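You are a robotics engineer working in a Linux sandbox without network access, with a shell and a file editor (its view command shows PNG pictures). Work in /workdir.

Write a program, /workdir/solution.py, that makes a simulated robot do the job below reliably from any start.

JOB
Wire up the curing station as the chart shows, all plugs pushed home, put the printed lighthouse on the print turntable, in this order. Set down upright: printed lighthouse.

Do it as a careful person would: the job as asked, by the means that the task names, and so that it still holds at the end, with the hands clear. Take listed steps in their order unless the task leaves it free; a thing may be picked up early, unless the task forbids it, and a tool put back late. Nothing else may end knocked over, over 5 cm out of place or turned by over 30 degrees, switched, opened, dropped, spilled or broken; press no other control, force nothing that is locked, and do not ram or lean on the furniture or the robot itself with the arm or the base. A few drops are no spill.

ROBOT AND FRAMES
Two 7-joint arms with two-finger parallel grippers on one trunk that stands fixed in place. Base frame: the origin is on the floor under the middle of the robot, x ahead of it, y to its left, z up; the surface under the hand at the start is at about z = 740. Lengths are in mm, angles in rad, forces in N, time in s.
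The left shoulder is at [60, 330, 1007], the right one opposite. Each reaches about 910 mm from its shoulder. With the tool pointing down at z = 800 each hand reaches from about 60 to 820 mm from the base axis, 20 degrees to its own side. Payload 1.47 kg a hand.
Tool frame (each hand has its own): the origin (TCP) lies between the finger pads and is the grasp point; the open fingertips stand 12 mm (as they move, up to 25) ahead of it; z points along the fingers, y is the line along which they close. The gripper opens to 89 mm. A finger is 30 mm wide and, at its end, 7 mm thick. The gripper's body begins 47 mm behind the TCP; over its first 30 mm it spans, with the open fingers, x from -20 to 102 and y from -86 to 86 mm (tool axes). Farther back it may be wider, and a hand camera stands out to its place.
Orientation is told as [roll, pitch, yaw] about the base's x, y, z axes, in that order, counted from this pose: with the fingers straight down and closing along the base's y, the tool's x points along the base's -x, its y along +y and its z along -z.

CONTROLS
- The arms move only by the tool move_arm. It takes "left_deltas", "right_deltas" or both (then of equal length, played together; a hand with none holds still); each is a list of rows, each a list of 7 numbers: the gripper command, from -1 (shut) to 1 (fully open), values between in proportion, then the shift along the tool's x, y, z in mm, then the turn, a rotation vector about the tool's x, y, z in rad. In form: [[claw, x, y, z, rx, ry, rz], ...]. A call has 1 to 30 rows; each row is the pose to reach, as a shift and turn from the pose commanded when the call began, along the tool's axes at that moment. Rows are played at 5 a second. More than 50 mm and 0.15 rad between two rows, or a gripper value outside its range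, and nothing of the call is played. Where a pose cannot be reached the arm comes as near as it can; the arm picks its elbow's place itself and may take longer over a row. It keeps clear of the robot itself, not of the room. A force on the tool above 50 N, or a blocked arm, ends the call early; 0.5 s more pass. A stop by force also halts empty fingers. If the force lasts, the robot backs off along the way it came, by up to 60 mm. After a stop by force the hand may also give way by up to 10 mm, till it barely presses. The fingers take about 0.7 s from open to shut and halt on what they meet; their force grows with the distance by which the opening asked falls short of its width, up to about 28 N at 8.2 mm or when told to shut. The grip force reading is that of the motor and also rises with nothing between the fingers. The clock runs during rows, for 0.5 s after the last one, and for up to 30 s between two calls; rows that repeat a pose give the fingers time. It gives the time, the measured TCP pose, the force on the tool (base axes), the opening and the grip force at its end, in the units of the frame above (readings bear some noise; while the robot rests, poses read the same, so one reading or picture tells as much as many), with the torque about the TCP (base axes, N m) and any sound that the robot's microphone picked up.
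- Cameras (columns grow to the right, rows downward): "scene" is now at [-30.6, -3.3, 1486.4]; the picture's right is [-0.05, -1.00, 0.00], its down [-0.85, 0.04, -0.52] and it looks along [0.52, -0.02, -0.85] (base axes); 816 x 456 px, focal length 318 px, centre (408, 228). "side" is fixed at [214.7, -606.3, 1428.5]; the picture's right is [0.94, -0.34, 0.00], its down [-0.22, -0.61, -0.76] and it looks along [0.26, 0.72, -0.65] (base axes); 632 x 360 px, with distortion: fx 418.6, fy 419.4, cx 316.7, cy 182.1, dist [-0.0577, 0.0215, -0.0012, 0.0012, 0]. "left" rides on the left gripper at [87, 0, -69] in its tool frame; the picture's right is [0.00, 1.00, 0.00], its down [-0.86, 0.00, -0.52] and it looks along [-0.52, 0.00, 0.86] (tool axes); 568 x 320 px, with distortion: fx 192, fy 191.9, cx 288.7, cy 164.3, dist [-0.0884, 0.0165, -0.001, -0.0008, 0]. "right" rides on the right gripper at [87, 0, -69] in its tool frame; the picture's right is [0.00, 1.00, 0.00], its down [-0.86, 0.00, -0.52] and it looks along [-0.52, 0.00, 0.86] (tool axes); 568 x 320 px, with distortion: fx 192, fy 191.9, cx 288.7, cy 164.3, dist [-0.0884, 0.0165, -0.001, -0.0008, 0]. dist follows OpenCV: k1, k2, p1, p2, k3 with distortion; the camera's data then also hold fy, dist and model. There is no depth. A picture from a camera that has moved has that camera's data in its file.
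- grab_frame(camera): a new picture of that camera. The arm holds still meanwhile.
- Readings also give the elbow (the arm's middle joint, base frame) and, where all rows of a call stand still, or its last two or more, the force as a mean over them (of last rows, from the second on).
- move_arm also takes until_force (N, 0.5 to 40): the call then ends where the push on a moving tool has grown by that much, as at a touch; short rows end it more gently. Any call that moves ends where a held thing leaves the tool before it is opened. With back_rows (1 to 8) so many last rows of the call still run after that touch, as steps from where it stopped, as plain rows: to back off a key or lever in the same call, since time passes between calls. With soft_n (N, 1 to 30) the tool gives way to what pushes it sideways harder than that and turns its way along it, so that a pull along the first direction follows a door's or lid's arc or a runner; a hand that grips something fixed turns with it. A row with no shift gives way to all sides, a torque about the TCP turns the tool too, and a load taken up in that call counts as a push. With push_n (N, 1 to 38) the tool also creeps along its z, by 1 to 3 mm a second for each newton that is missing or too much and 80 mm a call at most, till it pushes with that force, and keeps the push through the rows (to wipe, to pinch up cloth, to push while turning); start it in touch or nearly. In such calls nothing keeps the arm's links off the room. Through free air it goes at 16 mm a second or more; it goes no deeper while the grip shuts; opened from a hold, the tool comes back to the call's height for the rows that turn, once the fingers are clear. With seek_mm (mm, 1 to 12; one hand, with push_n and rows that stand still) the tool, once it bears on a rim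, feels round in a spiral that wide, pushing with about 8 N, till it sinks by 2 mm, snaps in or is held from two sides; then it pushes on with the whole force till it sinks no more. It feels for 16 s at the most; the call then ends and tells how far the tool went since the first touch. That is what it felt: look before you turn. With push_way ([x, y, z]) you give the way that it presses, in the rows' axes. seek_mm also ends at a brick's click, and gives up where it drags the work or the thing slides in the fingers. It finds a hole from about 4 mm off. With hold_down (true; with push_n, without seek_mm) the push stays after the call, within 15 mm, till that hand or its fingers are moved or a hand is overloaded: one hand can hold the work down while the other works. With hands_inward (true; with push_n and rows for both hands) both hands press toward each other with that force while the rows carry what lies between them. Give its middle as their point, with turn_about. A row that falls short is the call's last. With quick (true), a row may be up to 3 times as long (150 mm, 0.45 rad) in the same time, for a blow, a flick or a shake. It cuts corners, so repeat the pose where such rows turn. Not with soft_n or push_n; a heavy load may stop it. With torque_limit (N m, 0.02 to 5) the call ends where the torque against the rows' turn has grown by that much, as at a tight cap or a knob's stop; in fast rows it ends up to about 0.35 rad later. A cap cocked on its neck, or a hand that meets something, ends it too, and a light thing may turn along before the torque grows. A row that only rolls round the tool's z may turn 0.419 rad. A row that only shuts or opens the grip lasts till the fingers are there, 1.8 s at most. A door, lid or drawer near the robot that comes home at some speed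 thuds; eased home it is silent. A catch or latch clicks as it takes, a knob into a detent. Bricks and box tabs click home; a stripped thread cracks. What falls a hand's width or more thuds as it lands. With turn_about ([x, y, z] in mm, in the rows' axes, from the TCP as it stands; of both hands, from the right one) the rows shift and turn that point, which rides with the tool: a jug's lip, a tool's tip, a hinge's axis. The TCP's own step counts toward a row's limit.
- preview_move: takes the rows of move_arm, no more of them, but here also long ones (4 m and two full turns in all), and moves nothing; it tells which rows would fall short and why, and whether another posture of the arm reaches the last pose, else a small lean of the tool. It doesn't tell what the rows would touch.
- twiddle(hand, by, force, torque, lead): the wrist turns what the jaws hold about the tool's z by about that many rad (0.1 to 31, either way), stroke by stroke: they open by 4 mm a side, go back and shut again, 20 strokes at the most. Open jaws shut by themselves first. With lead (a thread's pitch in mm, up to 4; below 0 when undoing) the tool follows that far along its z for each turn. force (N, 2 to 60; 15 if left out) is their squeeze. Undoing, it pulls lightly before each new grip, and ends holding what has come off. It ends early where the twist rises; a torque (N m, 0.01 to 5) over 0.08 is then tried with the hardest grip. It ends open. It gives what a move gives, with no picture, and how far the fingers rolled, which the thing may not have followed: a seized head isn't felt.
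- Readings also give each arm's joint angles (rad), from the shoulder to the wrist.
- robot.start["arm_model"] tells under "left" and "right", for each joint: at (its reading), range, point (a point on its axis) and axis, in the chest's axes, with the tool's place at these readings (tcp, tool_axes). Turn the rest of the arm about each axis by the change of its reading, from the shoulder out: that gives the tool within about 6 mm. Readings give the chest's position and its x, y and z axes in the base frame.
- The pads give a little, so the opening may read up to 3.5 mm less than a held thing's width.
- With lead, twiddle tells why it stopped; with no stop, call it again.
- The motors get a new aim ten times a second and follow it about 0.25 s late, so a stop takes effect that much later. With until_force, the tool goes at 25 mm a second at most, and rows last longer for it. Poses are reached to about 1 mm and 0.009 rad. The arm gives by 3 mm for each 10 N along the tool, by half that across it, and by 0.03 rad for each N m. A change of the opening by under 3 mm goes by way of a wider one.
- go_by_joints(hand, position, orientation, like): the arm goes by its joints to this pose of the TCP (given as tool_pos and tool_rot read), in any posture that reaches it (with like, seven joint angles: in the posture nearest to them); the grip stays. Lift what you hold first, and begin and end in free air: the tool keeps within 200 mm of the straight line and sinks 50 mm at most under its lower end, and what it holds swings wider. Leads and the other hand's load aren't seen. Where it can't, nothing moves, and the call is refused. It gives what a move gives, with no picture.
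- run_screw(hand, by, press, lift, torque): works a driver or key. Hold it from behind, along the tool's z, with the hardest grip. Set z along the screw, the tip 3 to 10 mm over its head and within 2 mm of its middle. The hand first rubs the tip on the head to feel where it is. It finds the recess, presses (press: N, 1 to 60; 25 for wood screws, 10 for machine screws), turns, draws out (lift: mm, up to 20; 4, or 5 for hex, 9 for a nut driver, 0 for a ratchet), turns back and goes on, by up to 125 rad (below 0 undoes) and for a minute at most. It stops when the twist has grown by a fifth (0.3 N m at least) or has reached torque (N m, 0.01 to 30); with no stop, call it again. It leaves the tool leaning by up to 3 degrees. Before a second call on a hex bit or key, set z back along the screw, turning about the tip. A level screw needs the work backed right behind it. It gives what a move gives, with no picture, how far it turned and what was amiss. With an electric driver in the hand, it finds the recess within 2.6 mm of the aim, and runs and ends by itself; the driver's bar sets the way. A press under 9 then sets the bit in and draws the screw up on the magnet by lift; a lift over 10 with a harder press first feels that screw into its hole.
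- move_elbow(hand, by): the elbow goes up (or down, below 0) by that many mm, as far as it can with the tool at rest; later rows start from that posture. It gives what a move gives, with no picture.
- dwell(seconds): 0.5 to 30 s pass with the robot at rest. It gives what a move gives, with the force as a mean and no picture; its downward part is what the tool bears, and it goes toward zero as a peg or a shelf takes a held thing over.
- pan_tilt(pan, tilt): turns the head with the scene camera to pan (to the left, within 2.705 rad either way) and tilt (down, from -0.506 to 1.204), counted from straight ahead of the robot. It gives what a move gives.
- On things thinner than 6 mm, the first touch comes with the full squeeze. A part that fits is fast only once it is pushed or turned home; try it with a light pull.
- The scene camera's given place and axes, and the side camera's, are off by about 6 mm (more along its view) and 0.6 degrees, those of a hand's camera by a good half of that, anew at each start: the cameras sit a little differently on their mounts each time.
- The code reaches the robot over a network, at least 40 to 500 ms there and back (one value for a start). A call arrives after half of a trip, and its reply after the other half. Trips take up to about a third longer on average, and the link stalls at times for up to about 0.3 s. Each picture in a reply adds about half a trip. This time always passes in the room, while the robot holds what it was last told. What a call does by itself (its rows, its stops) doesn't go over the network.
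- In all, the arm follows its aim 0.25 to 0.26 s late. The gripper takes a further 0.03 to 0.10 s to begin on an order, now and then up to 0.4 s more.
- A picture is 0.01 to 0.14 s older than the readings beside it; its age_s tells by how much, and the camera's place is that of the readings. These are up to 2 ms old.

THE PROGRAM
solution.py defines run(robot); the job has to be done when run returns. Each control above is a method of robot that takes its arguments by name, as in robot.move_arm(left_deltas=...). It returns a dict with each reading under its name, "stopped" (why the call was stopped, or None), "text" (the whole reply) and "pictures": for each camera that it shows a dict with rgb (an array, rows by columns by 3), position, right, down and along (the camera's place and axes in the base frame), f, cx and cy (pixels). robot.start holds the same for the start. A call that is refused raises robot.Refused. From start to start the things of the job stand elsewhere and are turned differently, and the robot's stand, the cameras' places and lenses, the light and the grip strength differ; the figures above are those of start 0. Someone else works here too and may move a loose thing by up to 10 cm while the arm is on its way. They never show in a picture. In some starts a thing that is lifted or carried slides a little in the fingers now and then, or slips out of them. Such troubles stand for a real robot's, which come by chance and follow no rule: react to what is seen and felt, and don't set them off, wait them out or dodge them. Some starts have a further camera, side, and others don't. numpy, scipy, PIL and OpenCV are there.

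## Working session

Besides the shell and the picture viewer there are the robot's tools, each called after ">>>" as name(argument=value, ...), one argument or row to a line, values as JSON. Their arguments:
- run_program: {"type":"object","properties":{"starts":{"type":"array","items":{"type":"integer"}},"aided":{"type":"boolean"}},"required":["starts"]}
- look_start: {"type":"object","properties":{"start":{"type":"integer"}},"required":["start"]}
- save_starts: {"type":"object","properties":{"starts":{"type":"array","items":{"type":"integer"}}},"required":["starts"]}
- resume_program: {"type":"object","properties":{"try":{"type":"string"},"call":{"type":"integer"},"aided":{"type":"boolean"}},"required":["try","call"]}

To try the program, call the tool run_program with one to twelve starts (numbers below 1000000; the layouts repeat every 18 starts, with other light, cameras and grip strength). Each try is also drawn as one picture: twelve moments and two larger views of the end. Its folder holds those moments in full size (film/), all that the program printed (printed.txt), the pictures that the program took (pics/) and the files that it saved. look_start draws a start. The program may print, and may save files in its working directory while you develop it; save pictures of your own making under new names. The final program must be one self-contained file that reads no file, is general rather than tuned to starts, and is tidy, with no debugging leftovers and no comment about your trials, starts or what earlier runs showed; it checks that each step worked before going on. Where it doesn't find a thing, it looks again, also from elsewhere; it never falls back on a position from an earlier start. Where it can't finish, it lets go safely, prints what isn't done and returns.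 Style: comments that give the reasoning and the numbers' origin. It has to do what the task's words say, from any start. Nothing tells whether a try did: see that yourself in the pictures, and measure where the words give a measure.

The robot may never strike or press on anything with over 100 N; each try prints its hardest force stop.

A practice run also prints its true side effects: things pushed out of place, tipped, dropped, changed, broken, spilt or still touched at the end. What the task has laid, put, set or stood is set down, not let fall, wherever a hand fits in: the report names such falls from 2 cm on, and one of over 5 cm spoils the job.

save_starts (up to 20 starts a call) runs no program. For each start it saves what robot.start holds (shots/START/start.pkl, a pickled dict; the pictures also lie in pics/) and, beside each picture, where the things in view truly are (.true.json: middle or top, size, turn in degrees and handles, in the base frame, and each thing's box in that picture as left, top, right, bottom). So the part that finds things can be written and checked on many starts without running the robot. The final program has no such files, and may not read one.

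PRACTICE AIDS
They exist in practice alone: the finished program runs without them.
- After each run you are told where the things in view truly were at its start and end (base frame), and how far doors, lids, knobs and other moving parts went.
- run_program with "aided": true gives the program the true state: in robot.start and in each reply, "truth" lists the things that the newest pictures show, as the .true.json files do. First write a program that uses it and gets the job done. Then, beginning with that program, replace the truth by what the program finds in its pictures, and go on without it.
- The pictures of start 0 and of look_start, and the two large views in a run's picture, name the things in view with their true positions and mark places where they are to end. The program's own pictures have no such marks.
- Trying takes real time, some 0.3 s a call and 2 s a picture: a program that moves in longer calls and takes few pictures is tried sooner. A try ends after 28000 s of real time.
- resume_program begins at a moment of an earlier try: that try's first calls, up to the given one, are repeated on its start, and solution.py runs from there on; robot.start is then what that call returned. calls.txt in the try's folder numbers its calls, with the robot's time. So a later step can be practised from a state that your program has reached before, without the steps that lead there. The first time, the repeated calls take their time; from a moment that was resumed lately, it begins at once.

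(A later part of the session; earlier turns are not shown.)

```bash
cd /workdir && ls runs | tail -20 && wc -l runs/006_*/dbg.txt && grep -v '^     #' runs/006_start7/dbg.txt | grep -v option | cut -c1-220 | head -150
```

```text
002_start0
003_start0
004_start0
005_start0
005_start7
006_start0
006_start7
006_start9
  1333 runs/006_start0/dbg.txt
  1371 runs/006_start7/dbg.txt
   811 runs/006_start9/dbg.txt
  3515 total
left (532.7 -34.0 739.1 y0 r0) [-1.420e+00 -4.675e+00  2.269e+00 -8.000e-03  2.000e-03 -0.000e+00]
right (533.5 -33.7 739.9 y0 r0) [ 3.041e+00  3.164e+00 -2.854e+00 -7.000e-03  3.000e-03  1.000e-03]
   tower [((-117.0 363.6 -0.0 y0 r90), 0.87)]
      TRUE p(-118.0 361.8 30.1 y90 r90)
   red (-101.5 74.9 7.1 y-39 r-0) 0.93
   red (-59.3 127.5 6.0 y-34 r-3) 0.9
   yellow (-111.9 -91.3 7.3 y-36 r2) 0.92
   yellow (-73.3 -37.8 7.2 y-36 r1) 0.92
   green (-126.3 -227.1 7.0 y13 r0) 0.91
   green (-141.8 -163.0 6.8 y13 r0) 0.91
   blue (-99.2 246.4 6.6 y30 r2) 0.89
   blue (-63.3 192.9 7.7 y31 r0) 0.88
SURVEY filled []
      TRUE r(-60.3 125.7 7.1 y-39 r0) r(-102.4 73.8 7.1 y-39 r1) g(-142.7 -164.1 7.1 y14 r0) g(-126.8 -228.2 7.1 y14 r0) b(-99.2 244.8 7.1 y31 r0) b(-63.3 191.8 8.1 y32 r2) y(-73.6 -38.2 7.1 y-36 r0) y(-112.6 -92.2 7.1 y
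   preview every row is in reach
STEP right yellow (-111.9 -91.3 7.3 y-36 r2) to -290.0 cost 0.95
   3 views (-111.6 -91.2 7.4 y-36 r3)
      TRUE y(-73.6 -38.2 7.1 y-36 r0) y(-112.6 -92.2 7.1 y-36 r0)
   grasp 0.0 24.0 (-7.0 0.0 20.2 y0 r5) covered False
   before closing (-111.4 -90.5 7.0 y-35 r0) 0.93 miss (-1.0 -0.3 0.1 y0 r0)
   in hand (4.4 -0.0 -19.8 y0 r-5) slip (0.3 1.3 -0.0 y0 r0) 0.93
      TRUE y(4.8 -0.6 -19.8 y0 r-5)
   SEEK
>> Trying anew: stopped in row 1 (right hand): it sank and bears again, or is held from two sides; the commanded pose is now the measured one.
   red (-101.8 74.8 7.7 y-39 r-0) 0.93
   red (-59.4 127.0 6.4 y-35 r-2) 0.91
   yellow (-79.2 -289.9 7.3 y-21 r1) 0.92
   yellow (-69.9 -47.8 6.9 y47 r1) 0.91
   green (-126.2 -227.0 7.2 y12 r0) 0.91
   green (-141.7 -162.9 6.9 y13 r0) 0.92
   blue (-99.2 246.4 6.8 y31 r1) 0.89
   blue (-63.1 192.9 7.7 y31 r1) 0.87
SURVEY filled []
      TRUE r(-60.3 125.7 7.1 y-39 r0) r(-102.4 73.8 7.1 y-39 r1) g(-142.7 -164.1 7.1 y14 r0) g(-126.8 -228.2 7.1 y14 r0) b(-99.2 244.8 7.1 y31 r0) b(-63.3 191.8 8.1 y32 r2) y(-70.6 -49.2 7.1 y47 r0) y(-79.9 -291.2 7.1 y-
   preview every row is in reach
STEP right yellow (-79.2 -289.9 7.3 y-21 r1) to -290.0 cost 0.88
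   3 views (-79.2 -289.7 7.5 y-21 r1)
      TRUE y(-70.6 -49.2 7.1 y47 r0) y(-79.9 -291.2 7.1 y-21 r0)
   grasp 0.0 24.0 (-7.0 -0.0 20.2 y0 r5) covered False
   before closing (-79.0 -289.4 7.0 y-21 r0) 0.96 miss (-0.6 0.5 0.1 y0 r0)
   in hand (4.3 0.0 -20.5 y0 r-5) slip (0.1 1.3 0.0 y0 r0) 0.92
      TRUE y(5.0 0.2 -20.0 y-0 r-4)
   SEEK
   home False depth 14.0
>> The yellow plug did not go in.
   red (-101.6 75.0 7.4 y-39 r0) 0.93
   red (-61.1 125.5 8.2 y-42 r4) 0.88
   yellow (-74.7 -54.3 7.6 y28 r1) 0.91
   yellow (-79.1 -190.6 7.8 y-0 r1) 0.92
   green (-126.5 -226.3 8.0 y12 r0) 0.9
   green (-142.2 -162.3 8.2 y13 r1) 0.9
   blue (-63.8 192.5 8.6 y31 r1) 0.88
   blue (-99.8 245.7 7.6 y30 r2) 0.9
SURVEY filled []
      TRUE r(-60.3 125.7 7.1 y-39 r0) r(-102.4 73.8 7.1 y-39 r1) g(-142.7 -164.1 7.1 y14 r0) g(-126.8 -228.2 7.1 y14 r0) b(-99.2 244.8 7.1 y31 r0) b(-63.3 191.8 8.1 y32 r2) y(-75.6 -55.2 7.1 y29 r0) y(-79.8 -192.2 7.1 y-
   preview every row is in reach
STEP right yellow (-74.7 -54.3 7.6 y28 r1) to -69.0 cost 0.43
   3 views (-75.7 -54.5 7.7 y28 r1)
      TRUE y(-75.6 -55.2 7.1 y29 r0) y(-79.8 -192.2 7.1 y-0 r0)
   grasp 0.0 24.0 (-7.0 -0.0 20.2 y-0 r5) covered False
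   before closing (-76.4 -54.7 7.0 y28 r0) 0.91 miss (-0.6 -0.2 0.0 y-0 r0)
   in hand (4.7 -0.0 -21.5 y0 r-5) slip (0.5 1.3 -0.0 y-0 r0) 0.94
      TRUE y(5.2 -0.1 -21.1 y-0 r-5)
   SEEK
>> Trying anew: stopped in row 1 (right hand): it sank and bears again, or is held from two sides; the commanded pose is now the measured one.
   red (-101.6 74.6 7.4 y-39 r-0) 0.93
   red (-60.5 125.7 7.5 y-38 r0) 0.85
   yellow (-83.1 -69.3 7.7 y2 r2) 0.91
   yellow (-76.9 -190.5 7.8 y-10 r1) 0.92
   green (-126.4 -226.7 7.6 y12 r0) 0.9
   green (-142.3 -162.6 8.3 y13 r2) 0.93
   blue (-99.9 245.2 7.6 y30 r2) 0.9
   blue (-64.1 192.0 8.5 y31 r1) 0.88
SURVEY filled []
      TRUE r(-60.3 125.7 7.1 y-39 r0) r(-102.4 73.8 7.1 y-39 r1) g(-142.7 -164.1 7.1 y13 r0) g(-126.8 -228.2 7.1 y14 r0) b(-99.2 244.8 7.1 y31 r0) b(-63.3 191.8 8.1 y32 r2) y(-83.6 -70.2 7.1 y2 r0) y(-76.8 -192.2 7.1 y-1
   preview every row is in reach
STEP right yellow (-76.9 -190.5 7.8 y-10 r1) to -290.0 cost 0.77
   3 views (-77.1 -190.4 7.8 y-10 r1)
      TRUE y(-83.6 -70.2 7.1 y2 r0) y(-76.8 -192.2 7.1 y-10 r0)
   grasp 0.0 24.0 (-7.0 -0.0 20.2 y0 r5) covered False
   before closing (-76.6 -190.4 7.0 y-10 r0) 0.96 miss (2.0 -0.2 -0.2 y0 r0)
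   in hand (7.3 -0.0 -20.0 y0 r-5) slip (0.1 0.8 -0.0 y0 r0) 0.92
      TRUE y(7.2 -0.0 -19.2 y0 r-3)
   SEEK
>> Trying anew: stopped in row 1 (right hand): it sank and bears again, or is held from two sides; the commanded pose is now the measured one.
   red (-101.5 74.8 7.1 y-39 r-0) 0.93
   red (-60.2 126.3 7.0 y-38 r0) 0.9
   yellow (-77.1 -290.8 8.0 y-16 r0) 0.92
   yellow (-79.1 -72.6 7.6 y44 r0) 0.91
   green (-126.7 -226.2 8.0 y12 r-0) 0.91
   green (-142.1 -162.7 7.6 y13 r0) 0.92
   blue (-99.3 246.2 6.8 y31 r1) 0.89
   blue (-63.4 192.7 7.9 y32 r-0) 0.88
SURVEY filled []
      TRUE r(-60.3 125.7 7.1 y-39 r0) r(-102.4 73.8 7.1 y-39 r1) g(-142.7 -164.1 7.1 y14 r0) g(-126.8 -228.2 7.1 y14 r0) b(-99.2 244.8 7.1 y31 r0) b(-63.3 191.8 8.1 y32 r2) y(-79.6 -73.2 7.1 y45 r0) y(-76.9 -292.2 7.1 y-
   preview every row is in reach
STEP left red (-101.5 74.8 7.1 y-39 r-0) to 69.0 cost 1.16
   3 views (-101.4 75.2 6.8 y-39 r1)
      TRUE r(-60.3 125.7 7.1 y-39 r0) r(-102.4 73.8 7.1 y-39 r1)
   grasp 0.0 24.0 (-7.0 -0.0 20.2 y0 r5) covered False
   before closing (-102.2 76.1 7.0 y-39 r0) 0.93 miss (-1.1 0.3 0.1 y0 r-0)
   in hand (4.2 0.0 -22.0 y0 r-5) slip (1.0 0.8 -0.0 y-0 r0) 0.92
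      TRUE r(5.3 -0.7 -22.1 y-0 r-3)
   home True depth -4.6
   red (-59.6 125.2 7.6 y-45 r3) 0.9
   yellow (-76.1 -292.0 7.1 y-15 r1) 0.92
   yellow (-78.4 -72.7 7.2 y44 r1) 0.91
   green (-125.8 -227.2 7.1 y12 r0) 0.91
   green (-141.7 -163.0 7.2 y13 r0) 0.92
   blue (-98.9 245.3 6.6 y34 r2) 0.9
   blue (-62.9 192.8 7.7 y32 r1) 0.88
SURVEY filled [69.0]
      TRUE r(-59.3 124.7 7.1 y-43 r0) r(-14.4 67.7 36.1 y-0 r0) g(-142.7 -164.1 7.1 y14 r0) g(-126.8 -228.2 7.1 y14 r0) b(-99.2 243.8 7.1 y34 r0) b(-63.3 191.8 7.1 y32 r1) y(-79.6 -73.2 7.1 y45 r0) y(-76.9 -292.2 7.1 y-1
   preview every row is in reach
STEP left red (-59.6 125.2 7.6 y-45 r3) to 290.0 cost 0.63
   3 views (-59.0 126.1 7.0 y-43 r2)
      TRUE r(-59.3 124.7 7.1 y-43 r0) r(-14.4 67.7 36.1 y-0 r0)
   grasp 0.0 24.0 (-7.0 0.0 20.2 y-0 r5) covered False
   before closing (-59.4 127.1 7.0 y-43 r0) 0.91 miss (-0.6 -0.5 0.1 y0 r-0)
   in hand (5.2 0.0 -21.7 y0 r-5) slip (1.5 1.2 -0.0 y-0 r-0) 0.89
      TRUE r(5.7 0.1 -21.5 y-0 r-5)
   home True depth -0.4
   yellow (-76.1 -291.7 7.0 y-15 r1) 0.93
   yellow (-78.5 -72.3 7.1 y44 r1) 0.91
   green (-126.0 -226.8 7.2 y12 r0) 0.91
   green (-141.5 -162.8 7.0 y13 r0) 0.91
   blue (-45.9 257.8 6.6 y7 r3) 0.87
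   blue (-92.8 256.0 8.1 y170 r-2) 0.71
SURVEY filled [69.0, 290.0]
      TRUE r(-14.1 288.7 36.1 y-0 r-1) r(-14.4 67.7 36.1 y-0 r0) g(-142.7 -164.1 7.1 y14 r0) g(-126.8 -228.2 7.1 y14 r0) b(-93.2 258.8 7.1 y7 r0) b(-46.2 255.7 7.1 y8 r0) y(-79.6 -73.2 7.1 y45 r0) y(-76.9 -292.2 7.1 y-15
   preview every row is in reach
STEP right green (-141.5 -162.8 7.0 y13 r0) to 23.0 cost 1.18
   3 views (-142.2 -162.5 7.2 y14 r1)
      TRUE g(-142.7 -164.1 7.1 y14 r0) g(-126.8 -228.2 7.1 y14 r0)
   grasp 0.0 24.0 (-7.0 -0.0 20.2 y-0 r5) covered False
   before closing (-144.2 -162.7 7.0 y14 r0) 0.88 miss (-0.4 0.3 0.0 y-0 r0)
   in hand (5.0 0.0 -20.0 y0 r-4) slip (0.7 1.4 0.0 y-0 r0) 0.93
      TRUE g(6.0 -0.2 -20.2 y-0 r-4)
   SEEK
>> Trying anew: stopped in row 1 (right hand): it sank and bears again, or is held from two sides; the commanded pose is now the measured one.
   yellow (-127.1 -221.8 6.5 y-64 r4) 0.95
   yellow (-25.3 -59.1 7.7 y-16 r3) 0.91
   green (-80.2 22.9 7.6 y14 r2) 0.89
   green (-113.1 -215.9 7.3 y-61 r2) 0.91
   blue (-46.1 257.4 6.6 y6 r3) 0.86
   blue (-90.8 252.7 8.8 y19 r10) 0.73
   blue (-166.5 194.1 1.9 y-128 r-5) 0.63
SURVEY filled [69.0, 290.0]
      TRUE r(-14.1 288.7 36.1 y-0 r-1) r(-14.4 67.7 36.1 y-0 r0) g(-80.5 21.8 7.1 y14 r0) g(-113.8 -217.2 7.1 y-60 r0) b(-93.2 258.8 7.1 y7 r0) b(-46.2 255.7 7.1 y8 r0) y(-25.6 -60.3 7.1 y-16 r0) y(-127.8 -223.2 7.1 y-63
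   preview every row is in reach
```

```bash
cd /workdir && ls runs/006_start7 runs/006_start7/film; ls v | head -40; cat lay.py
```

```text
runs/006_start7:
calls.pkl
calls.txt
dbg.txt
film
film.png
pics
printed.txt
solution.py

runs/006_start7/film:
00_0s.png
01_35s.png
02_80s.png
03_163s.png
04_239s.png
05_336s.png
06_467s.png
07_652s.png
08_879s.png
09_1093s.png
10_1281s.png
11_1444s.png
005_start0.png
005_start7.png
a.png
m0.png
m1.png
m2.png
s.png
z.png
from dev import *
ims=[]
for s in range(18):
    T={}
    for f in sorted(glob.glob(f'shots/{s}/pics/*.true.json')):
        for t in json.load(open(f))['things']:
            T[(t['name'],tuple(t.get('centre',t.get('top'))))]=t
    st=pickle.load(open(f'shots/{s}/start.pkl','rb'))
    tt=[t for k,t in T.items() if k[0]=='print turntable']
    if not tt: print(s,'no tt'); continue
    tt=tt[0]['top']; xs=tt[0]-42.5; yc=tt[1]+170
    k=1.75
    P=grid([xs,yc,747],[1,0,0],np.arange(60,-380,-k),[0,1,0],np.arange(500,-420,-k))
    v=View(st['pictures']['scene']); im=v.at_points(v.rgb,P,how=cv2.INTER_CUBIC)[:,:,::-1].copy()
    cv2.putText(im,f'{s} xs{xs:.0f} yc{yc:.0f}',(5,20),0,.6,(255,0,255),2); ims.append(im)
cv2.imwrite('v/s.png',mont(ims,3))
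```

```bash
cd /workdir && grep -v '^     #' runs/006_start7/dbg.txt | grep -v -e option -e 'preview every' -e '^      TRUE . *.(.*) .(.*) .(' | grep -v -E '^   (red|green|blue|yellow) ' | cut -c1-200 | sed -n '95,260p'
```

```text
      TRUE g(-80.5 21.8 7.1 y15 r0) g(-113.8 -216.2 7.1 y-55 r0)
   grasp 0.0 24.0 (-7.0 0.0 20.2 y0 r5) covered False
   before closing (-81.1 23.0 7.0 y15 r0) 0.94 miss (-0.7 -0.6 0.1 y0 r-0)
   in hand (4.7 -0.0 -19.9 y0 r-5) slip (0.1 1.4 0.0 y-0 r0) 0.94
      TRUE g(5.4 -0.4 -20.3 y-0 r-5)
   home False depth 7.4
>> The green plug did not go in.
SURVEY filled [-69.0, 69.0, 290.0]
      TRUE r(-14.1 288.7 36.1 y-0 r-1) r(-14.4 67.7 36.1 y-0 r0) g(-138.4 55.9 7.1 y36 r0) g(-115.8 -209.2 7.1 y-52 r0) b(-93.2 258.8 7.1 y7 r0) b(-46.2 255.7 7.1 y8 r0) y(-14.6 -70.3 36.1 y-0 r-1) y(
STEP left green (-137.9 56.4 7.2 y36 r2) to 23.0 cost 1.06
   3 views (-138.1 56.4 7.2 y36 r2)
      TRUE g(-138.4 55.9 7.1 y36 r0) g(-115.8 -209.2 7.1 y-52 r0)
   grasp 0.0 24.0 (-7.0 -0.0 20.2 y-0 r5) covered False
   before closing (-139.4 55.7 7.0 y36 r0) 0.87 miss (-1.8 0.6 0.1 y-0 r0)
   in hand (3.6 0.0 -21.7 y0 r-4) slip (2.0 1.3 -0.0 y0 r0) 0.92
      TRUE g(4.9 -0.2 -20.8 y0 r-4)
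   home True depth -0.9
SURVEY filled [-69.0, 23.0, 69.0, 290.0]
      TRUE r(-14.1 288.7 36.1 y-0 r-1) r(-14.4 67.7 36.1 y-0 r0) g(-14.5 21.7 36.1 y-0 r-1) g(-115.8 -207.2 7.1 y-58 r0) b(-93.2 258.8 7.1 y7 r0) b(-46.2 255.7 7.1 y8 r0) y(-14.6 -70.3 36.1 y-0 r-1) y
STEP right yellow (-127.2 -221.7 6.7 y-58 r3) to -290.0 cost 1.25
   3 views (-126.5 -221.9 6.5 y-58 r4)
      TRUE y(-14.6 -70.3 36.1 y-0 r-1) y(-127.8 -223.2 7.1 y-58 r0)
   grasp 1.2 24.0 (30.7 -0.0 22.8 y-0 r5) covered True
   before closing (-126.7 -221.2 6.5 y-57 r4) 0.95 miss (1.1 -0.5 -0.2 y1 r0)
   in hand (0.9 -0.0 -25.0 y0 r-5) slip (1.2 1.7 0.0 y-0 r-0) 0.94
      TRUE y(2.1 -0.1 -23.8 y0 r-1)
   SEEK
   home False depth 15.5
>> The yellow plug did not go in.
SURVEY filled [-69.0, 23.0, 69.0, 290.0]
      TRUE r(-14.1 288.7 36.1 y-0 r-1) r(-14.4 67.7 36.1 y-0 r0) g(-14.5 21.7 36.1 y-0 r-1) g(-130.7 -169.2 7.1 y-62 r0) b(-93.2 258.8 7.1 y7 r0) b(-46.2 255.7 7.1 y8 r0) y(-14.6 -70.3 36.1 y-0 r-1) y
STEP right yellow (-96.2 -294.2 7.5 y-50 r1) to -290.0 cost 1.5
   3 views (-95.6 -294.7 7.4 y-49 r2)
      TRUE y(-14.6 -70.3 36.1 y-0 r-1) y(-96.9 -296.2 7.1 y-49 r0)
   grasp 0.0 24.0 (-7.0 -0.0 20.2 y0 r5) covered False
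   before closing (-95.5 -294.3 7.0 y-49 r0) 0.95 miss (-0.4 -0.8 0.0 y0 r-0)
   in hand (4.8 -0.0 -19.7 y0 r-5) slip (0.2 1.2 0.0 y0 r0) 0.92
      TRUE y(5.4 -0.2 -19.8 y-1 r-4)
   SEEK
>> Trying anew: stopped in row 1 (right hand): it sank and bears again, or is held from two sides; the commanded pose is now the measured one.
SURVEY filled [-69.0, 23.0, 69.0, 290.0]
      TRUE r(-14.1 288.7 36.1 y-0 r-1) r(-14.4 67.7 36.1 y-0 r0) g(-14.5 21.7 36.1 y-0 r-1) g(-130.7 -169.2 7.1 y-62 r1) b(-93.2 258.8 7.1 y7 r0) b(-46.2 255.7 7.1 y8 r0) y(-14.6 -70.3 36.1 y-0 r-1) y
STEP right green (-129.6 -168.2 6.8 y-62 r0) to -170.0 cost 1.5
   3 views (-129.2 -168.5 6.7 y-62 r1)
      TRUE g(-14.5 21.7 36.1 y-0 r-1) g(-130.7 -169.2 7.1 y-62 r1)
   grasp 0.0 24.0 (-7.0 -0.0 20.2 y0 r5) covered False
   before closing (-129.3 -167.3 7.0 y-62 r0) 0.92 miss (-1.8 -0.2 0.2 y1 r-0)
   in hand (3.5 -0.0 -19.9 y0 r-5) slip (-0.1 1.0 -0.0 y0 r0) 0.91
      TRUE g(3.6 -0.7 -19.5 y0 r-4)
   SEEK
>> Trying anew: stopped in row 1 (right hand): it sank and bears again, or is held from two sides; the commanded pose is now the measured one.
SURVEY filled [-69.0, 23.0, 69.0, 290.0]
      TRUE r(-14.1 288.7 36.1 y-0 r-1) r(-14.4 67.7 36.1 y-0 r0) g(-14.5 21.7 36.1 y-0 r-1) g(-81.7 -170.2 7.1 y-36 r0) b(-93.2 258.8 7.1 y7 r0) b(-46.2 255.7 7.1 y8 r0) y(-14.6 -70.3 36.1 y-0 r-1) y(
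STEP right green (-82.0 -168.6 7.6 y-37 r1) to -170.0 cost 0.0
   3 views (-81.5 -168.6 7.8 y-37 r1)
      TRUE g(-14.5 21.7 36.1 y-0 r-1) g(-81.7 -170.2 7.1 y-36 r0)
   grasp 0.0 24.0 (-7.0 -0.0 20.2 y0 r5) covered False
   before closing (-80.9 -168.6 7.0 y-36 r0) 0.94 miss (-0.9 0.1 0.1 y1 r-0)
   in hand (4.5 0.0 -21.1 y0 r-5) slip (-0.6 1.5 0.0 y-0 r-0) 0.91
      TRUE g(4.8 0.6 -21.1 y0 r-5)
   SEEK
>> Trying anew: stopped in row 1 (right hand): it sank and bears again, or is held from two sides; the commanded pose is now the measured one.
SURVEY filled [-69.0, 23.0, 69.0, 290.0]
      TRUE r(-14.1 288.7 36.1 y-0 r-1) r(-14.4 67.7 36.1 y-0 r0) g(-14.5 21.7 36.1 y-0 r-1) g(-83.7 -173.2 7.1 y-41 r0) b(-93.2 258.8 7.1 y7 r0) b(-46.2 255.7 7.1 y8 r0) y(-14.6 -70.3 36.1 y-0 r-1) y(
STEP right green (-82.9 -172.2 7.5 y-41 r1) to -170.0 cost 1.5
   3 views (-82.7 -172.0 7.4 y-41 r2)
      TRUE g(-14.5 21.7 36.1 y-0 r-1) g(-83.7 -173.2 7.1 y-41 r0)
   grasp 0.0 24.0 (-7.0 0.0 20.2 y0 r5) covered False
   before closing (-82.4 -171.7 7.0 y-40 r0) 0.94 miss (-0.3 0.2 0.0 y1 r0)
   in hand (5.1 0.0 -21.7 y0 r-5) slip (0.3 1.5 0.0 y-0 r-0) 0.9
      TRUE g(5.3 -0.2 -22.0 y0 r-5)
   SEEK
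>> Trying anew: stopped in row 1 (right hand): it sank and bears again, or is held from two sides; the commanded pose is now the measured one.
SURVEY filled [-69.0, 23.0, 69.0, 290.0]
      TRUE r(-14.1 288.7 36.1 y-0 r-1) r(-14.4 67.7 36.1 y-0 r0) g(-14.5 21.7 36.1 y-0 r-1) g(-88.7 -178.2 7.1 y-48 r0) b(-93.2 258.8 7.1 y7 r0) b(-46.2 255.7 7.1 y8 r0) y(-14.6 -70.3 36.1 y-0 r-1) y(
STEP right yellow (-80.5 -288.9 7.7 y-49 r1) to -290.0 cost 3.0
   3 views (-80.0 -289.2 7.6 y-48 r2)
      TRUE y(-14.6 -70.3 36.1 y-0 r-1) y(-80.9 -290.2 7.1 y-48 r0)
   grasp 0.0 24.0 (-7.0 -0.0 20.2 y0 r5) covered False
   before closing (-79.4 -289.0 7.0 y-48 r0) 0.95 miss (-0.9 -0.2 0.1 y0 r0)
   in hand (4.4 -0.0 -20.6 y0 r-5) slip (1.4 1.8 -0.0 y0 r-0) 0.92
      TRUE y(4.9 0.6 -19.8 y0 r-4)
   SEEK
   home False depth 13.1
>> The yellow plug did not go in.
SURVEY filled [-69.0, 23.0, 69.0, 290.0]
      TRUE r(-14.1 288.7 36.1 y-0 r-1) r(-14.4 67.7 36.1 y-0 r0) g(-14.5 21.7 36.1 y-0 r-1) g(-91.7 -173.2 7.1 y-51 r0) b(-93.2 258.8 7.1 y7 r0) b(-46.2 255.7 7.1 y8 r0) y(-14.6 -70.3 36.1 y-0 r-1) y(
STEP right yellow (-152.8 -302.0 9.5 y-62 r5) to -290.0 cost 0.0
   3 views (-151.9 -302.9 8.9 y-62 r4)
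      TRUE y(-14.6 -70.3 36.1 y-0 r-1) y(-152.9 -305.1 7.1 y-61 r0)
   grasp 0.0 24.0 (-5.5 0.0 21.5 y0 r5) covered False
   before closing (-152.9 -300.7 8.7 y-61 r4) 0.95 miss (-1.3 0.9 0.2 y0 r-0)
   in hand (2.1 0.0 -22.3 y0 r-5) slip (2.3 1.3 0.0 y-0 r-0) 0.92
      TRUE y(6.5 -0.5 -23.8 y0 r1)
   SEEK
   home False depth 15.1
>> The yellow plug did not go in.
SURVEY filled [-69.0, 23.0, 69.0, 290.0]
      TRUE r(-14.1 288.7 36.1 y-0 r-1) r(-14.4 67.7 36.1 y-0 r0) g(-14.5 21.7 36.1 y-0 r-1) g(-92.7 -172.2 7.1 y-50 r1) b(-93.2 258.8 7.1 y7 r0) b(-46.2 255.7 7.1 y8 r0) y(-14.6 -70.3 36.1 y-0 r-1) y(
STEP right green (-92.5 -171.3 7.4 y-50 r0) to -170.0 cost 3.0
   3 views (-91.7 -171.6 7.0 y-50 r1)
      TRUE g(-14.5 21.7 36.1 y-0 r-1) g(-92.7 -172.2 7.1 y-50 r1)
   grasp 0.0 24.0 (-7.0 0.0 20.2 y-0 r5) covered False
   before closing (-92.0 -170.6 7.0 y-49 r0) 0.93 miss (-1.2 -1.0 0.1 y0 r0)
   in hand (4.5 -0.0 -20.1 y0 r-4) slip (-0.6 1.7 -0.0 y-0 r0) 0.9
      TRUE g(4.4 0.7 -19.8 y0 r-3)
   SEEK
>> Trying anew: stopped in row 1 (right hand): it sank and bears again, or is held from two sides; the commanded pose is now the measured one.
SURVEY filled [-69.0, 23.0, 69.0, 290.0]
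      TRUE r(-14.1 288.7 36.1 y-0 r-1) r(-14.4 67.7 36.1 y-0 r0) g(-14.5 21.7 36.1 y-0 r-1) g(-79.7 -171.2 7.1 y-34 r0) b(-93.2 258.8 7.1 y7 r0) b(-46.2 255.7 7.1 y8 r0) y(-14.6 -70.3 36.1 y-0 r-1) y(
STEP right yellow (-88.1 -288.7 7.3 y-45 r1) to -290.0 cost 4.5
   3 views (-87.6 -289.1 7.2 y-45 r1)
      TRUE y(-14.6 -70.3 36.1 y-0 r-1) y(-88.9 -290.2 7.1 y-45 r0)
   grasp 0.0 24.0 (-7.0 0.0 20.2 y0 r5) covered False
   before closing (-87.6 -288.8 7.0 y-45 r0) 0.95 miss (-0.0 -1.3 0.0 y0 r-0)
   in hand (5.5 -0.0 -20.2 y0 r-5) slip (0.2 2.3 0.0 y-0 r-0) 0.92
      TRUE y(5.7 1.5 -20.0 y0 r-6)
   SEEK
   home False depth 15.4
>> The yellow plug did not go in.
SURVEY filled [-69.0, 23.0, 69.0, 290.0]
      TRUE r(-14.1 288.7 36.1 y-0 r-1) r(-14.4 67.7 36.1 y-0 r0) g(-14.5 21.7 36.1 y-0 r-1) g(-80.7 -167.2 7.1 y-45 r0) b(-93.2 258.8 7.1 y7 r0) b(-46.2 255.7 7.1 y8 r0) y(-14.6 -70.3 36.1 y-0 r-1) y(
STEP right yellow (-165.2 -298.4 9.7 y-61 r7) to -290.0 cost 1.5
   3 views (-164.6 -299.2 9.3 y-61 r6)
      TRUE y(-14.6 -70.3 36.1 y-0 r-1) y(-164.9 -302.1 7.1 y-61 r0)
   grasp 0.0 24.0 (-4.8 0.0 22.0 y0 r5) covered False
   before closing (-165.2 -296.6 9.1 y-61 r6) 0.94 miss (-1.7 0.6 0.3 y1 r0)
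   in hand (1.5 0.0 -21.8 y0 r-4) slip (1.6 1.6 0.0 y-0 r-0) 0.91
      TRUE y(6.1 0.2 -24.2 y-0 r2)
   SEEK
   home False depth 16.3
>> The yellow plug did not go in.
SURVEY filled [-69.0, 23.0, 69.0, 290.0]
      TRUE r(-14.1 288.7 36.1 y-0 r-1) r(-14.4 67.7 36.1 y-0 r0) g(-14.5 21.7 36.1 y-0 r-1) g(-79.7 -168.2 7.1 y-44 r0) b(-93.2 258.8 7.1 y7 r0) b(-46.2 255.7 7.1 y8 r0) y(-14.6 -70.3 36.1 y-0 r-1) y(
STEP right green (-79.6 -167.2 7.1 y-45 r1) to -170.0 cost 4.5
   3 views (-79.2 -167.4 7.0 y-45 r2)
      TRUE g(-14.5 21.7 36.1 y-0 r-1) g(-79.7 -168.2 7.1 y-44 r0)
   grasp 0.0 24.0 (-7.0 -0.0 20.2 y-0 r5) covered False
   before closing (-79.4 -166.5 7.0 y-44 r0) 0.94 miss (-1.6 0.6 0.1 y0 r0)
   in hand (3.9 0.0 -20.6 y0 r-4) slip (0.3 1.5 -0.0 y0 r-0) 0.91
      TRUE g(4.3 0.5 -20.3 y0 r-5)
   SEEK
>> Trying anew: stopped in row 1 (right hand): it sank and bears again, or is held from two sides; the commanded pose is now the measured one.
SURVEY filled [-69.0, 23.0, 69.0, 290.0]
      TRUE r(-14.1 288.7 36.1 y-0 r-1) r(-14.4 67.7 36.1 y-0 r0) g(-14.5 21.7 36.1 y-0 r-1) g(-79.7 -164.2 7.1 y-43 r0) b(-93.2 258.8 7.1 y7 r0) b(-46.2 255.7 7.1 y8 r0) y(-14.6 -70.3 36.1 y-0 r-1) y(
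STEP left blue (-46.6 257.1 7.7 y7 r3) to -23.0 cost 5.34
   3 views (-47.1 256.9 7.8 y8 r2)
      TRUE b(-93.2 258.8 7.1 y7 r0) b(-46.2 255.7 7.1 y8 r0)
   grasp 0.97 20.0 (-7.0 -0.0 23.6 y0 r5) covered True
   before closing (-46.7 257.2 7.0 y9 r0) 0.89 miss (-0.9 1.9 0.1 y1 r-0)
   in hand (4.4 0.0 -23.6 y0 r-5) slip (-0.4 1.2 0.0 y-0 r0) 0.89
      TRUE b(5.3 0.3 -23.6 y-0 r-5)
   SEEK
>> Trying anew: stopped in row 1 (left hand): it sank and bears again, or is held from two sides; the commanded pose is now the measured one.
SURVEY filled [-69.0, 23.0, 69.0, 290.0]
      TRUE r(-15.1 287.7 36.1 y2 r0) r(-14.4 67.7 36.1 y-0 r0) g(-14.5 21.7 36.1 y-0 r-1) g(-79.7 -164.2 7.1 y-42 r0) b(-106.1 274.8 7.1 y69 r0) b(-120.5 -21.2 12.1 y-73 r11) y(-14.6 -70.3 36.1 y-0 r-
STEP left blue (-106.2 274.7 7.3 y70 r2) to 170.0 cost 0.7
   3 views (-106.2 274.6 7.6 y69 r3)
      TRUE b(-106.1 274.8 7.1 y69 r0) b(-120.5 -21.2 12.1 y-73 r11)
   grasp 0.0 24.0 (-7.0 0.0 20.2 y-0 r5) covered False
   before closing (-106.5 273.0 7.0 y69 r0) 0.9 miss (-1.0 -0.6 0.1 y-1 r0)
   in hand (4.6 -0.0 -20.8 y0 r-5) slip (1.1 1.5 0.0 y-0 r-0) 0.9
      TRUE b(6.3 -0.0 -21.2 y-0 r-5)
   home False depth 7.4
>> The blue plug did not go in.
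SURVEY filled [-69.0, 23.0, 69.0, 290.0]
```

View /workdir/runs/006_start7/film.png

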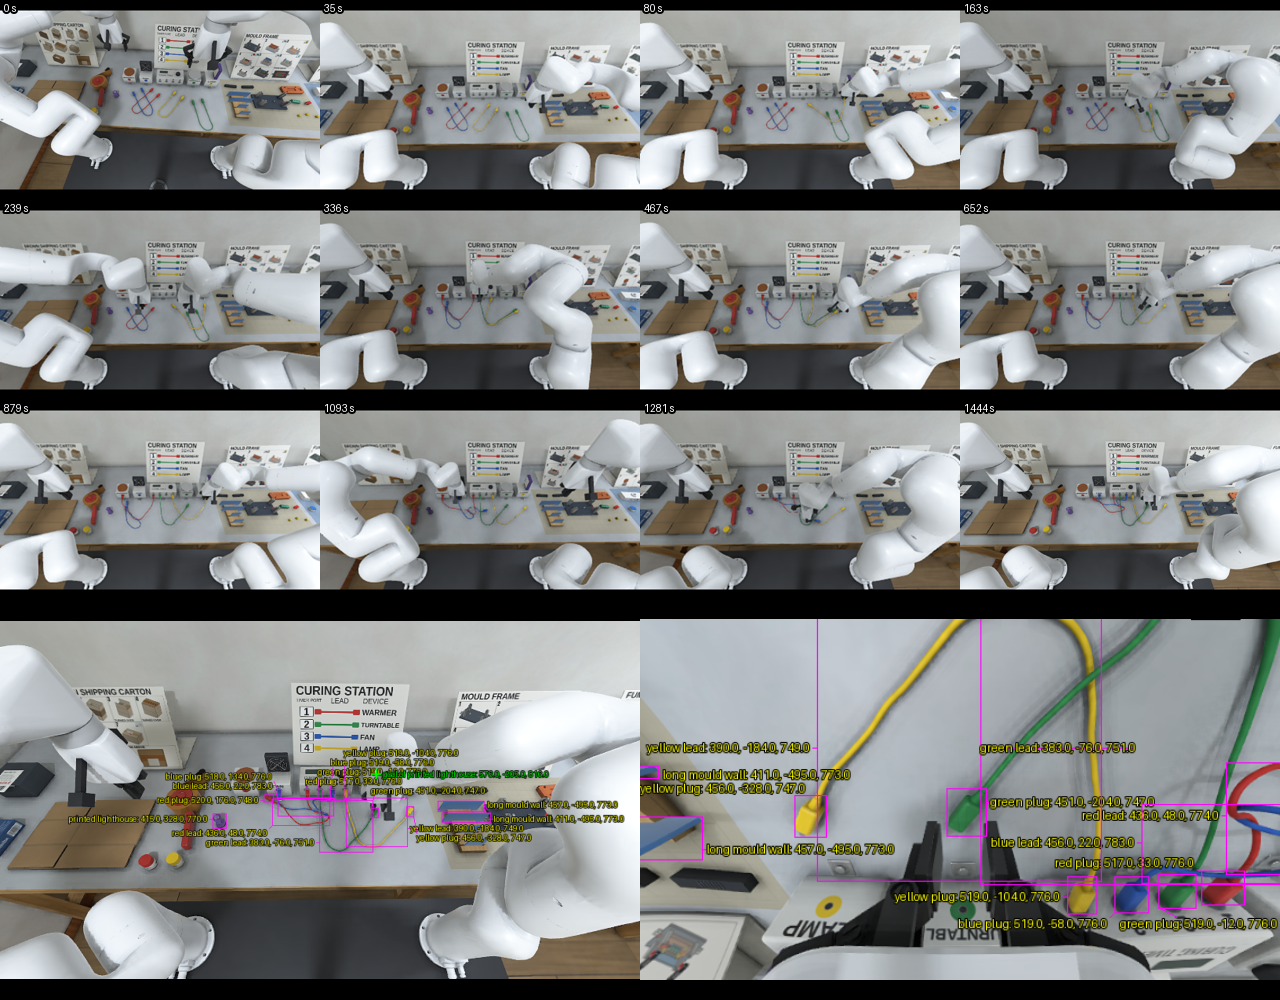

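```bash
cd /workdir && cat ins.py; python3 ins.py 006_start7 'zzzz' | cut -c1-230 | head -120
```

```text
import sys,re,glob
for d in sorted(glob.glob(f'/workdir/runs/{sys.argv[1]}*')):
    L=open(d+'/dbg.txt').read().splitlines(); print('==',d[-12:])
    for i,l in enumerate(L):
        if l.startswith('STEP'): step=l
        if l.startswith('   in hand'):
            if len(sys.argv)>2 and re.search(sys.argv[2],step): continue
            print(step[5:].split(' cost')[0],'|',l[11:],'|',L[i+1].strip()[5:])
            for m in L[i+2:i+9]:
                if 'PIC' in m or m.startswith('>>') or m.startswith('   home'):
                    print('   ',m.strip()[:60]); break
                m=re.sub(r' y-?0 r\d\)',')',m); m=re.sub(r"stopped in row \d+ \(\w+ hand\): (the force on the tool changed by as much as)?",'STOP ',m); m=re.sub(r"gap [\d.]+|\{'until_force.*?\}|\{'push_n.*?\}|the \w+ tool went since the first touch",'',m)
                print('   ',m.strip()[:150])
== s/006_start7
right yellow (-111.9 -91.3 7.3 y-36 r2) to -290.0 | (4.4 -0.0 -19.8 y0 r-5) slip (0.3 1.3 -0.0 y0 r0) 0.93 | y(4.8 -0.6 -19.8 y0 r-5)
    #37 t67 r to (-34.3 -291.3 55.2) -> (-36.9 -292.6 54.0) F [-9.9, -0.2, 0.2]
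    #38 t68 r to (-24.3 -291.3 55.2) -> (-36.4 -292.2 53.9) F [-0.3, -0.1, 0.0]   STOP
    SEEK
    #39 t80 r to (-36.4 -292.2 53.9) -> (-26.5 -292.3 52.7 y-1 r12) F [-1.1, 0.2, -0.1]   STOP it sank and bears again, or is held from two {'': [9.0, 0.1
    >> Trying anew: stopped in row 1 (right hand): it sank and b
right yellow (-79.2 -289.9 7.3 y-21 r1) to -290.0 | (4.3 0.0 -20.5 y0 r-5) slip (0.1 1.3 0.0 y0 r0) 0.92 | y(5.0 0.2 -20.0 y-0 r-4)
    #57 t112 r to (-34.2 -291.3 55.9) -> (-37.4 -291.9 55.0) F [-5.1, 0.8, 0.4]
    #58 t114 r to (-24.2 -291.3 55.9) -> (-36.9 -291.8 54.8) F [0.6, 0.1, -0.1]   STOP
    SEEK
    #59 t131 r to (-36.9 -291.8 54.8) -> (-34.9 -291.3 54.1 y-1 r7) F [-7.9, -2.4, 2.9]    {'': [0.5, -0.1, -0.3]}
    home False depth 14.0
right yellow (-74.7 -54.3 7.6 y28 r1) to -69.0 | (4.7 -0.0 -21.5 y0 r-5) slip (0.5 1.3 -0.0 y-0 r0) 0.94 | y(5.2 -0.1 -21.1 y-0 r-5)
    #78 t169 r to (-35.0 -70.3 56.9) -> (-35.2 -70.4 56.8) F [0.3, 0.2, 0.0]
    #79 t170 r to (-25.0 -70.3 56.9) -> (-31.3 -70.3 57.0) F [-0.6, 0.1, -0.6]   STOP
    SEEK
    #80 t174 r to (-31.3 -70.3 57.0) -> (-21.2 -70.0 57.7) F [1.5, -0.1, -0.6]   STOP it sank and bears again, or is held from two {'': [7.3, 0.5, 0.6], '
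    >> Trying anew: stopped in row 1 (right hand): it sank and b
right yellow (-76.9 -190.5 7.8 y-10 r1) to -290.0 | (7.3 -0.0 -20.0 y0 r-5) slip (0.1 0.8 -0.0 y0 r0) 0.92 | y(7.2 -0.0 -19.2 y0 r-3)
    #98 t208 r to (-37.0 -290.8 55.2) -> (-38.2 -291.4 55.1) F [0.7, 0.5, -0.2]
    #99 t209 r to (-27.0 -290.8 55.2) -> (-38.2 -291.0 55.7) F [-2.8, -0.2, -1.2]   STOP
    SEEK
    #100 t221 r to (-38.2 -291.0 55.7) -> (-28.0 -290.2 52.1 y0 r11) F [-0.9, -0.5, -0.5]   STOP it sank and bears again, or is held from two {'': [9.9, 0
    >> Trying anew: stopped in row 1 (right hand): it sank and b
left red (-101.5 74.8 7.1 y-39 r-0) to 69.0 | (4.2 0.0 -22.0 y0 r-5) slip (1.0 0.8 -0.0 y-0 r0) 0.92 | r(5.3 -0.7 -22.1 y-0 r-3)
    #118 t254 l to (-35.0 68.2 57.3) -> (-34.7 67.5 56.9) F [0.5, -0.6, -0.4]
    #119 t256 l to (-25.0 68.2 57.3) -> (-27.3 68.3 57.6) F [-6.1, 1.2, 1.3]
    #120 t260 l to (0.7 68.3 57.6) -> (-15.6 68.1 56.0) F [-3.8, -0.5, 1.1]   STOP   {'heard': 'snap'}
    home True depth -4.6
left red (-59.6 125.2 7.6 y-45 r3) to 290.0 | (5.2 0.0 -21.7 y0 r-5) slip (1.5 1.2 -0.0 y-0 r-0) 0.89 | r(5.7 0.1 -21.5 y-0 r-5)
    #137 t293 l to (-36.6 288.8 56.9) -> (-37.8 288.4 56.4) F [0.7, 0.1, -0.1]
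    #138 t296 l to (-26.6 288.8 56.9) -> (-29.1 288.9 56.9) F [0.1, 1.2, 0.3]   STOP  w
    #139 t299 l to (-1.1 288.9 56.9) -> (-22.0 289.0 56.2) F [-1.1, 0.1, 0.1]   STOP   {'heard': 'snap'}
    home True depth -0.4
right green (-141.5 -162.8 7.0 y13 r0) to 23.0 | (5.0 0.0 -20.0 y0 r-4) slip (0.7 1.4 0.0 y-0 r0) 0.93 | g(6.0 -0.2 -20.2 y-0 r-4)
    #155 t331 r to (-35.1 21.6 55.4) -> (-35.2 21.5 55.8) F [-0.1, -1.0, 0.3]
    #156 t332 r to (-25.1 21.6 55.4) -> (-31.7 21.6 55.4) F [-0.4, 1.2, -1.6]   STOP
    SEEK
    #157 t336 r to (-31.7 21.6 55.4) -> (-21.6 22.2 56.1) F [-0.6, 0.2, -1.7]   STOP it sank and bears again, or is held from two {'': [7.0, 0.6, 0.7], 'h
    >> Trying anew: stopped in row 1 (right hand): it sank and b
right yellow (-25.3 -59.1 7.7 y-16 r3) to -69.0 | (5.1 -0.0 -20.4 y0 r-4) slip (0.1 1.0 0.0 y0 r-0) 0.94 | y(5.7 0.1 -19.9 y-0 r-4)
    #175 t370 r to (-34.8 -70.0 55.8) -> (-35.1 -70.5 56.9) F [-0.3, 1.2, 0.0]
    #176 t372 r to (-24.8 -70.0 55.8) -> (-27.4 -69.9 56.0) F [1.4, -2.0, -0.8]   STOP
    #177 t375 r to (0.6 -69.9 56.0) -> (-21.0 -70.0 55.2) F [-2.1, -1.7, -0.1]   STOP  {'heard': 'snap'}
    home True depth 0.5
right green (-80.1 22.9 7.7 y15 r2) to 23.0 | (4.7 -0.0 -19.9 y0 r-5) slip (0.1 1.4 0.0 y-0 r0) 0.94 | g(5.4 -0.4 -20.3 y-0 r-5)
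    #193 t405 r to (-34.4 21.6 55.3) -> (-35.0 21.7 54.2) F [1.1, 0.3, -0.5]
    #194 t407 r to (-24.4 21.6 55.3) -> (-27.8 21.8 55.2) F [-5.2, -0.7, 1.9]
    home False depth 7.4
left green (-137.9 56.4 7.2 y36 r2) to 23.0 | (3.6 0.0 -21.7 y0 r-4) slip (2.0 1.3 -0.0 y0 r0) 0.92 | g(4.9 -0.2 -20.8 y0 r-4)
    #213 t442 l to (-35.2 21.7 57.1) -> (-35.6 23.1 56.3) F [-0.3, 0.0, -0.7]
    #214 t445 l to (-25.2 21.7 57.1) -> (-27.6 21.8 56.7) F [-0.4, 1.7, 0.2]   STOP  w
    #215 t448 l to (0.4 21.8 56.7) -> (-20.1 22.0 55.9) F [-2.2, 2.6, 0.7]   STOP   {'heard': 'snap'}
    home True depth -0.9
right yellow (-127.2 -221.7 6.7 y-58 r3) to -290.0 | (0.9 -0.0 -25.0 y0 r-5) slip (1.2 1.7 0.0 y-0 r-0) 0.94 | y(2.1 -0.1 -23.8 y0 r-1)
    #232 t480 r to (-32.0 -291.7 60.7) -> (-36.2 -291.6 59.1) F [-13.1, -0.2, 0.3]
    #233 t481 r to (-22.0 -291.7 60.7) -> (-36.2 -291.2 59.3) F [-5.5, -1.6, 2.7]   STOP
    SEEK
    #234 t499 r to (-36.2 -291.2 59.3) -> (-34.7 -287.6 56.5) F [-8.0, 4.0, 1.5]    {'': [0.4, 3.2, -2.4]}
    home False depth 15.5
right yellow (-96.2 -294.2 7.5 y-50 r1) to -290.0 | (4.8 -0.0 -19.7 y0 r-5) slip (0.2 1.2 0.0 y0 r0) 0.92 | y(5.4 -0.2 -19.8 y-1 r-4)
    #253 t535 r to (-34.6 -291.2 55.1) -> (-37.6 -291.9 55.6) F [-5.2, 0.0, 0.4]
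    #254 t536 r to (-24.6 -291.2 55.1) -> (-37.0 -291.4 56.2) F [-2.6, -0.2, 0.5]   STOP
    SEEK
    #255 t548 r to (-37.0 -291.4 56.2) -> (-29.9 -286.7 60.3 y1 r-0) F [-2.3, -0.1, -0.5]   STOP it sank and bears again, or is held from two {'': [8.0, 4
    >> Trying anew: stopped in row 1 (right hand): it sank and b
right green (-129.6 -168.2 6.8 y-62 r0) to -170.0 | (3.5 -0.0 -19.9 y0 r-5) slip (-0.1 1.0 -0.0 y0 r0) 0.91 | g(3.6 -0.7 -19.5 y0 r-4)
    #273 t581 r to (-33.1 -171.0 55.4) -> (-33.7 -170.3 55.6) F [0.8, -0.1, 0.4]
    #274 t582 r to (-23.1 -171.0 55.4) -> (-29.5 -171.2 56.0) F [-0.2, -0.8, 0.9]   STOP
    SEEK
    #275 t586 r to (-29.5 -171.2 56.0) -> (-19.8 -171.3 56.6) F [0.1, 0.4, -1.0]   STOP it sank and bears again, or is held from two {'': [7.3, 0.1, 0.6],
    >> Trying anew: stopped in row 1 (right hand): it sank and b
right green (-82.0 -168.6 7.6 y-37 r1) to -170.0 | (4.5 0.0 -21.1 y0 r-5) slip (-0.6 1.5 0.0 y-0 r-0) 0.91 | g(4.8 0.6 -21.1 y0 r-5)
    #293 t618 r to (-33.5 -171.5 56.5) -> (-32.5 -170.3 56.4) F [-0.5, 0.1, -0.7]
    #294 t621 r to (-23.5 -171.5 56.5) -> (-27.3 -171.1 56.9) F [1.4, 0.7, -1.1]   STOP
    SEEK
    #295 t630 r to (-27.3 -171.1 56.9) -> (-20.7 -171.8 57.5) F [1.5, 0.3, -0.6]   STOP it sank and bears again, or is held from two {'': [5.9, -0.8, 0.7]
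    >> Trying anew: stopped in row 1 (right hand): it sank and b
right green (-82.9 -172.2 7.5 y-41 r1) to -170.0 | (5.1 0.0 -21.7 y0 r-5) slip (0.3 1.5 0.0 y-0 r-0) 0.9 | g(5.3 -0.2 -22.0 y0 r-5)
    #313 t662 r to (-35.0 -171.5 57.0) -> (-34.9 -171.8 56.7) F [-0.6, 0.5, 0.1]
    #314 t664 r to (-25.0 -171.5 57.0) -> (-32.0 -171.1 56.9) F [-0.7, -0.3, 0.5]   STOP
    SEEK
    #315 t668 r to (-32.0 -171.1 56.9) -> (-21.3 -171.0 58.1) F [-1.7, -0.6, -0.5]   STOP it sank and bears again, or is held from two {'': [7.3, 0.2, 0.9
    >> Trying anew: stopped in row 1 (right hand): it sank and b
right yellow (-80.5 -288.9 7.7 y-49 r1) to -290.0 | (4.4 -0.0 -20.6 y0 r-5) slip (1.4 1.8 -0.0 y0 r-0) 0.92 | y(4.9 0.6 -19.8 y0 r-4)
    #333 t704 r to (-35.4 -291.8 56.0) -> (-37.3 -292.3 55.5) F [-7.4, -0.6, -0.7]
    #334 t705 r to (-25.4 -291.8 56.0) -> (-36.2 -292.2 54.9) F [0.5, 0.4, -0.2]   STOP
    SEEK
    #335 t722 r to (-36.2 -292.2 54.9) -> (-35.3 -288.4 52.6 y-1 r7) F [-7.3, -3.2, 0.5]    {'': [0.0, 3.9, -1.9]}
    home False depth 13.1
right yellow (-152.8 -302.0 9.5 y-62 r5) to -290.0 | (2.1 0.0 -22.3 y0 r-5) slip (2.3 1.3 0.0 y-0 r-0) 0.92 | y(6.5 -0.5 -23.8 y0 r1)
    #354 t759 r to (-34.2 -291.3 57.8) -> (-36.5 -291.0 56.4) F [-7.1, 1.2, 1.4]
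    #355 t761 r to (-24.2 -291.3 57.8) -> (-36.8 -290.8 56.6) F [-0.1, 0.4, -1.8]   STOP
    SEEK
    #356 t778 r to (-36.8 -290.8 56.6) -> (-36.0 -286.8 58.6) F [-7.4, 0.8, -4.4]    {'': [-0.5, 3.7, 2.7]}
    home False depth 15.1
right green (-92.5 -171.3 7.4 y-50 r0) to -170.0 | (4.5 -0.0 -20.1 y0 r-4) slip (-0.6 1.7 -0.0 y-0 r0) 0.9 | g(4.4 0.7 -19.8 y0 r-3)
    #375 t816 r to (-33.4 -171.7 55.5) -> (-35.3 -170.6 54.5) F [-0.7, -0.8, 0.9]
    #376 t818 r to (-23.4 -171.7 55.5) -> (-27.5 -171.3 56.1) F [2.6, 1.6, -1.2]   STOP
    SEEK
    #377 t826 r to (-27.5 -171.3 56.1) -> (-20.9 -171.3 56.4) F [0.0, 0.0, 0.0]   STOP it sank and bears again, or is held from two {'': [5.6, -0.2, 0.6],
    >> Trying anew: stopped in row 1 (right hand): it sank and b
right yellow (-88.1 -288.7 7.3 y-45 r1) to -290.0 | (5.5 -0.0 -20.2 y0 r-5) slip (0.2 2.3 0.0 y-0 r-0) 0.92 | y(5.7 1.5 -20.0 y0 r-6)
    #395 t860 r to (-35.4 -292.3 55.5) -> (-37.6 -291.2 55.1) F [-5.1, 0.0, -0.2]
    #396 t861 r to (-25.4 -292.3 55.5) -> (-37.3 -291.7 55.2) F [-4.3, 0.2, 0.2]   STOP
    SEEK
    #397 t878 r to (-37.3 -291.7 55.2) -> (-37.0 -295.0 58.8) F [-7.2, 0.3, 3.6]    {'': [0.7, -3.2, 3.4]}
    home False depth 15.4
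right yellow (-165.2 -298.4 9.7 y-61 r7) to -290.0 | (1.5 0.0 -21.8 y0 r-4) slip (1.6 1.6 0.0 y-0 r-0) 0.91 | y(6.1 0.2 -24.2 y-0 r2)
    #416 t914 r to (-32.7 -291.6 57.4) -> (-36.9 -292.0 55.7) F [-13.2, 0.1, 2.4]
    #417 t916 r to (-22.7 -291.6 57.4) -> (-37.2 -291.9 56.0) F [-3.6, -0.8, 1.1]   STOP
    SEEK
    #418 t933 r to (-37.2 -291.9 56.0) -> (-35.9 -289.2 54.1) F [-8.0, 1.8, 0.4]    {'': [0.1, 2.2, -1.2]}
    home False depth 16.3
right green (-79.6 -167.2 7.1 y-45 r1) to -170.0 | (3.9 0.0 -20.6 y0 r-4) slip (0.3 1.5 -0.0 y0 r-0) 0.91 | g(4.3 0.5 -20.3 y0 r-5)
    #437 t969 r to (-33.7 -171.5 56.1) -> (-33.3 -170.9 56.7) F [-0.2, -0.3, 0.9]
    #438 t971 r to (-23.7 -171.5 56.1) -> (-27.6 -171.1 56.5) F [-0.9, 0.3, -0.2]   STOP
    SEEK
    #439 t980 r to (-27.6 -171.1 56.5) -> (-20.1 -171.2 56.9) F [1.3, 0.3, -0.4]   STOP it sank and bears again, or is held from two {'': [6.2, -0.3, 0.4]
```

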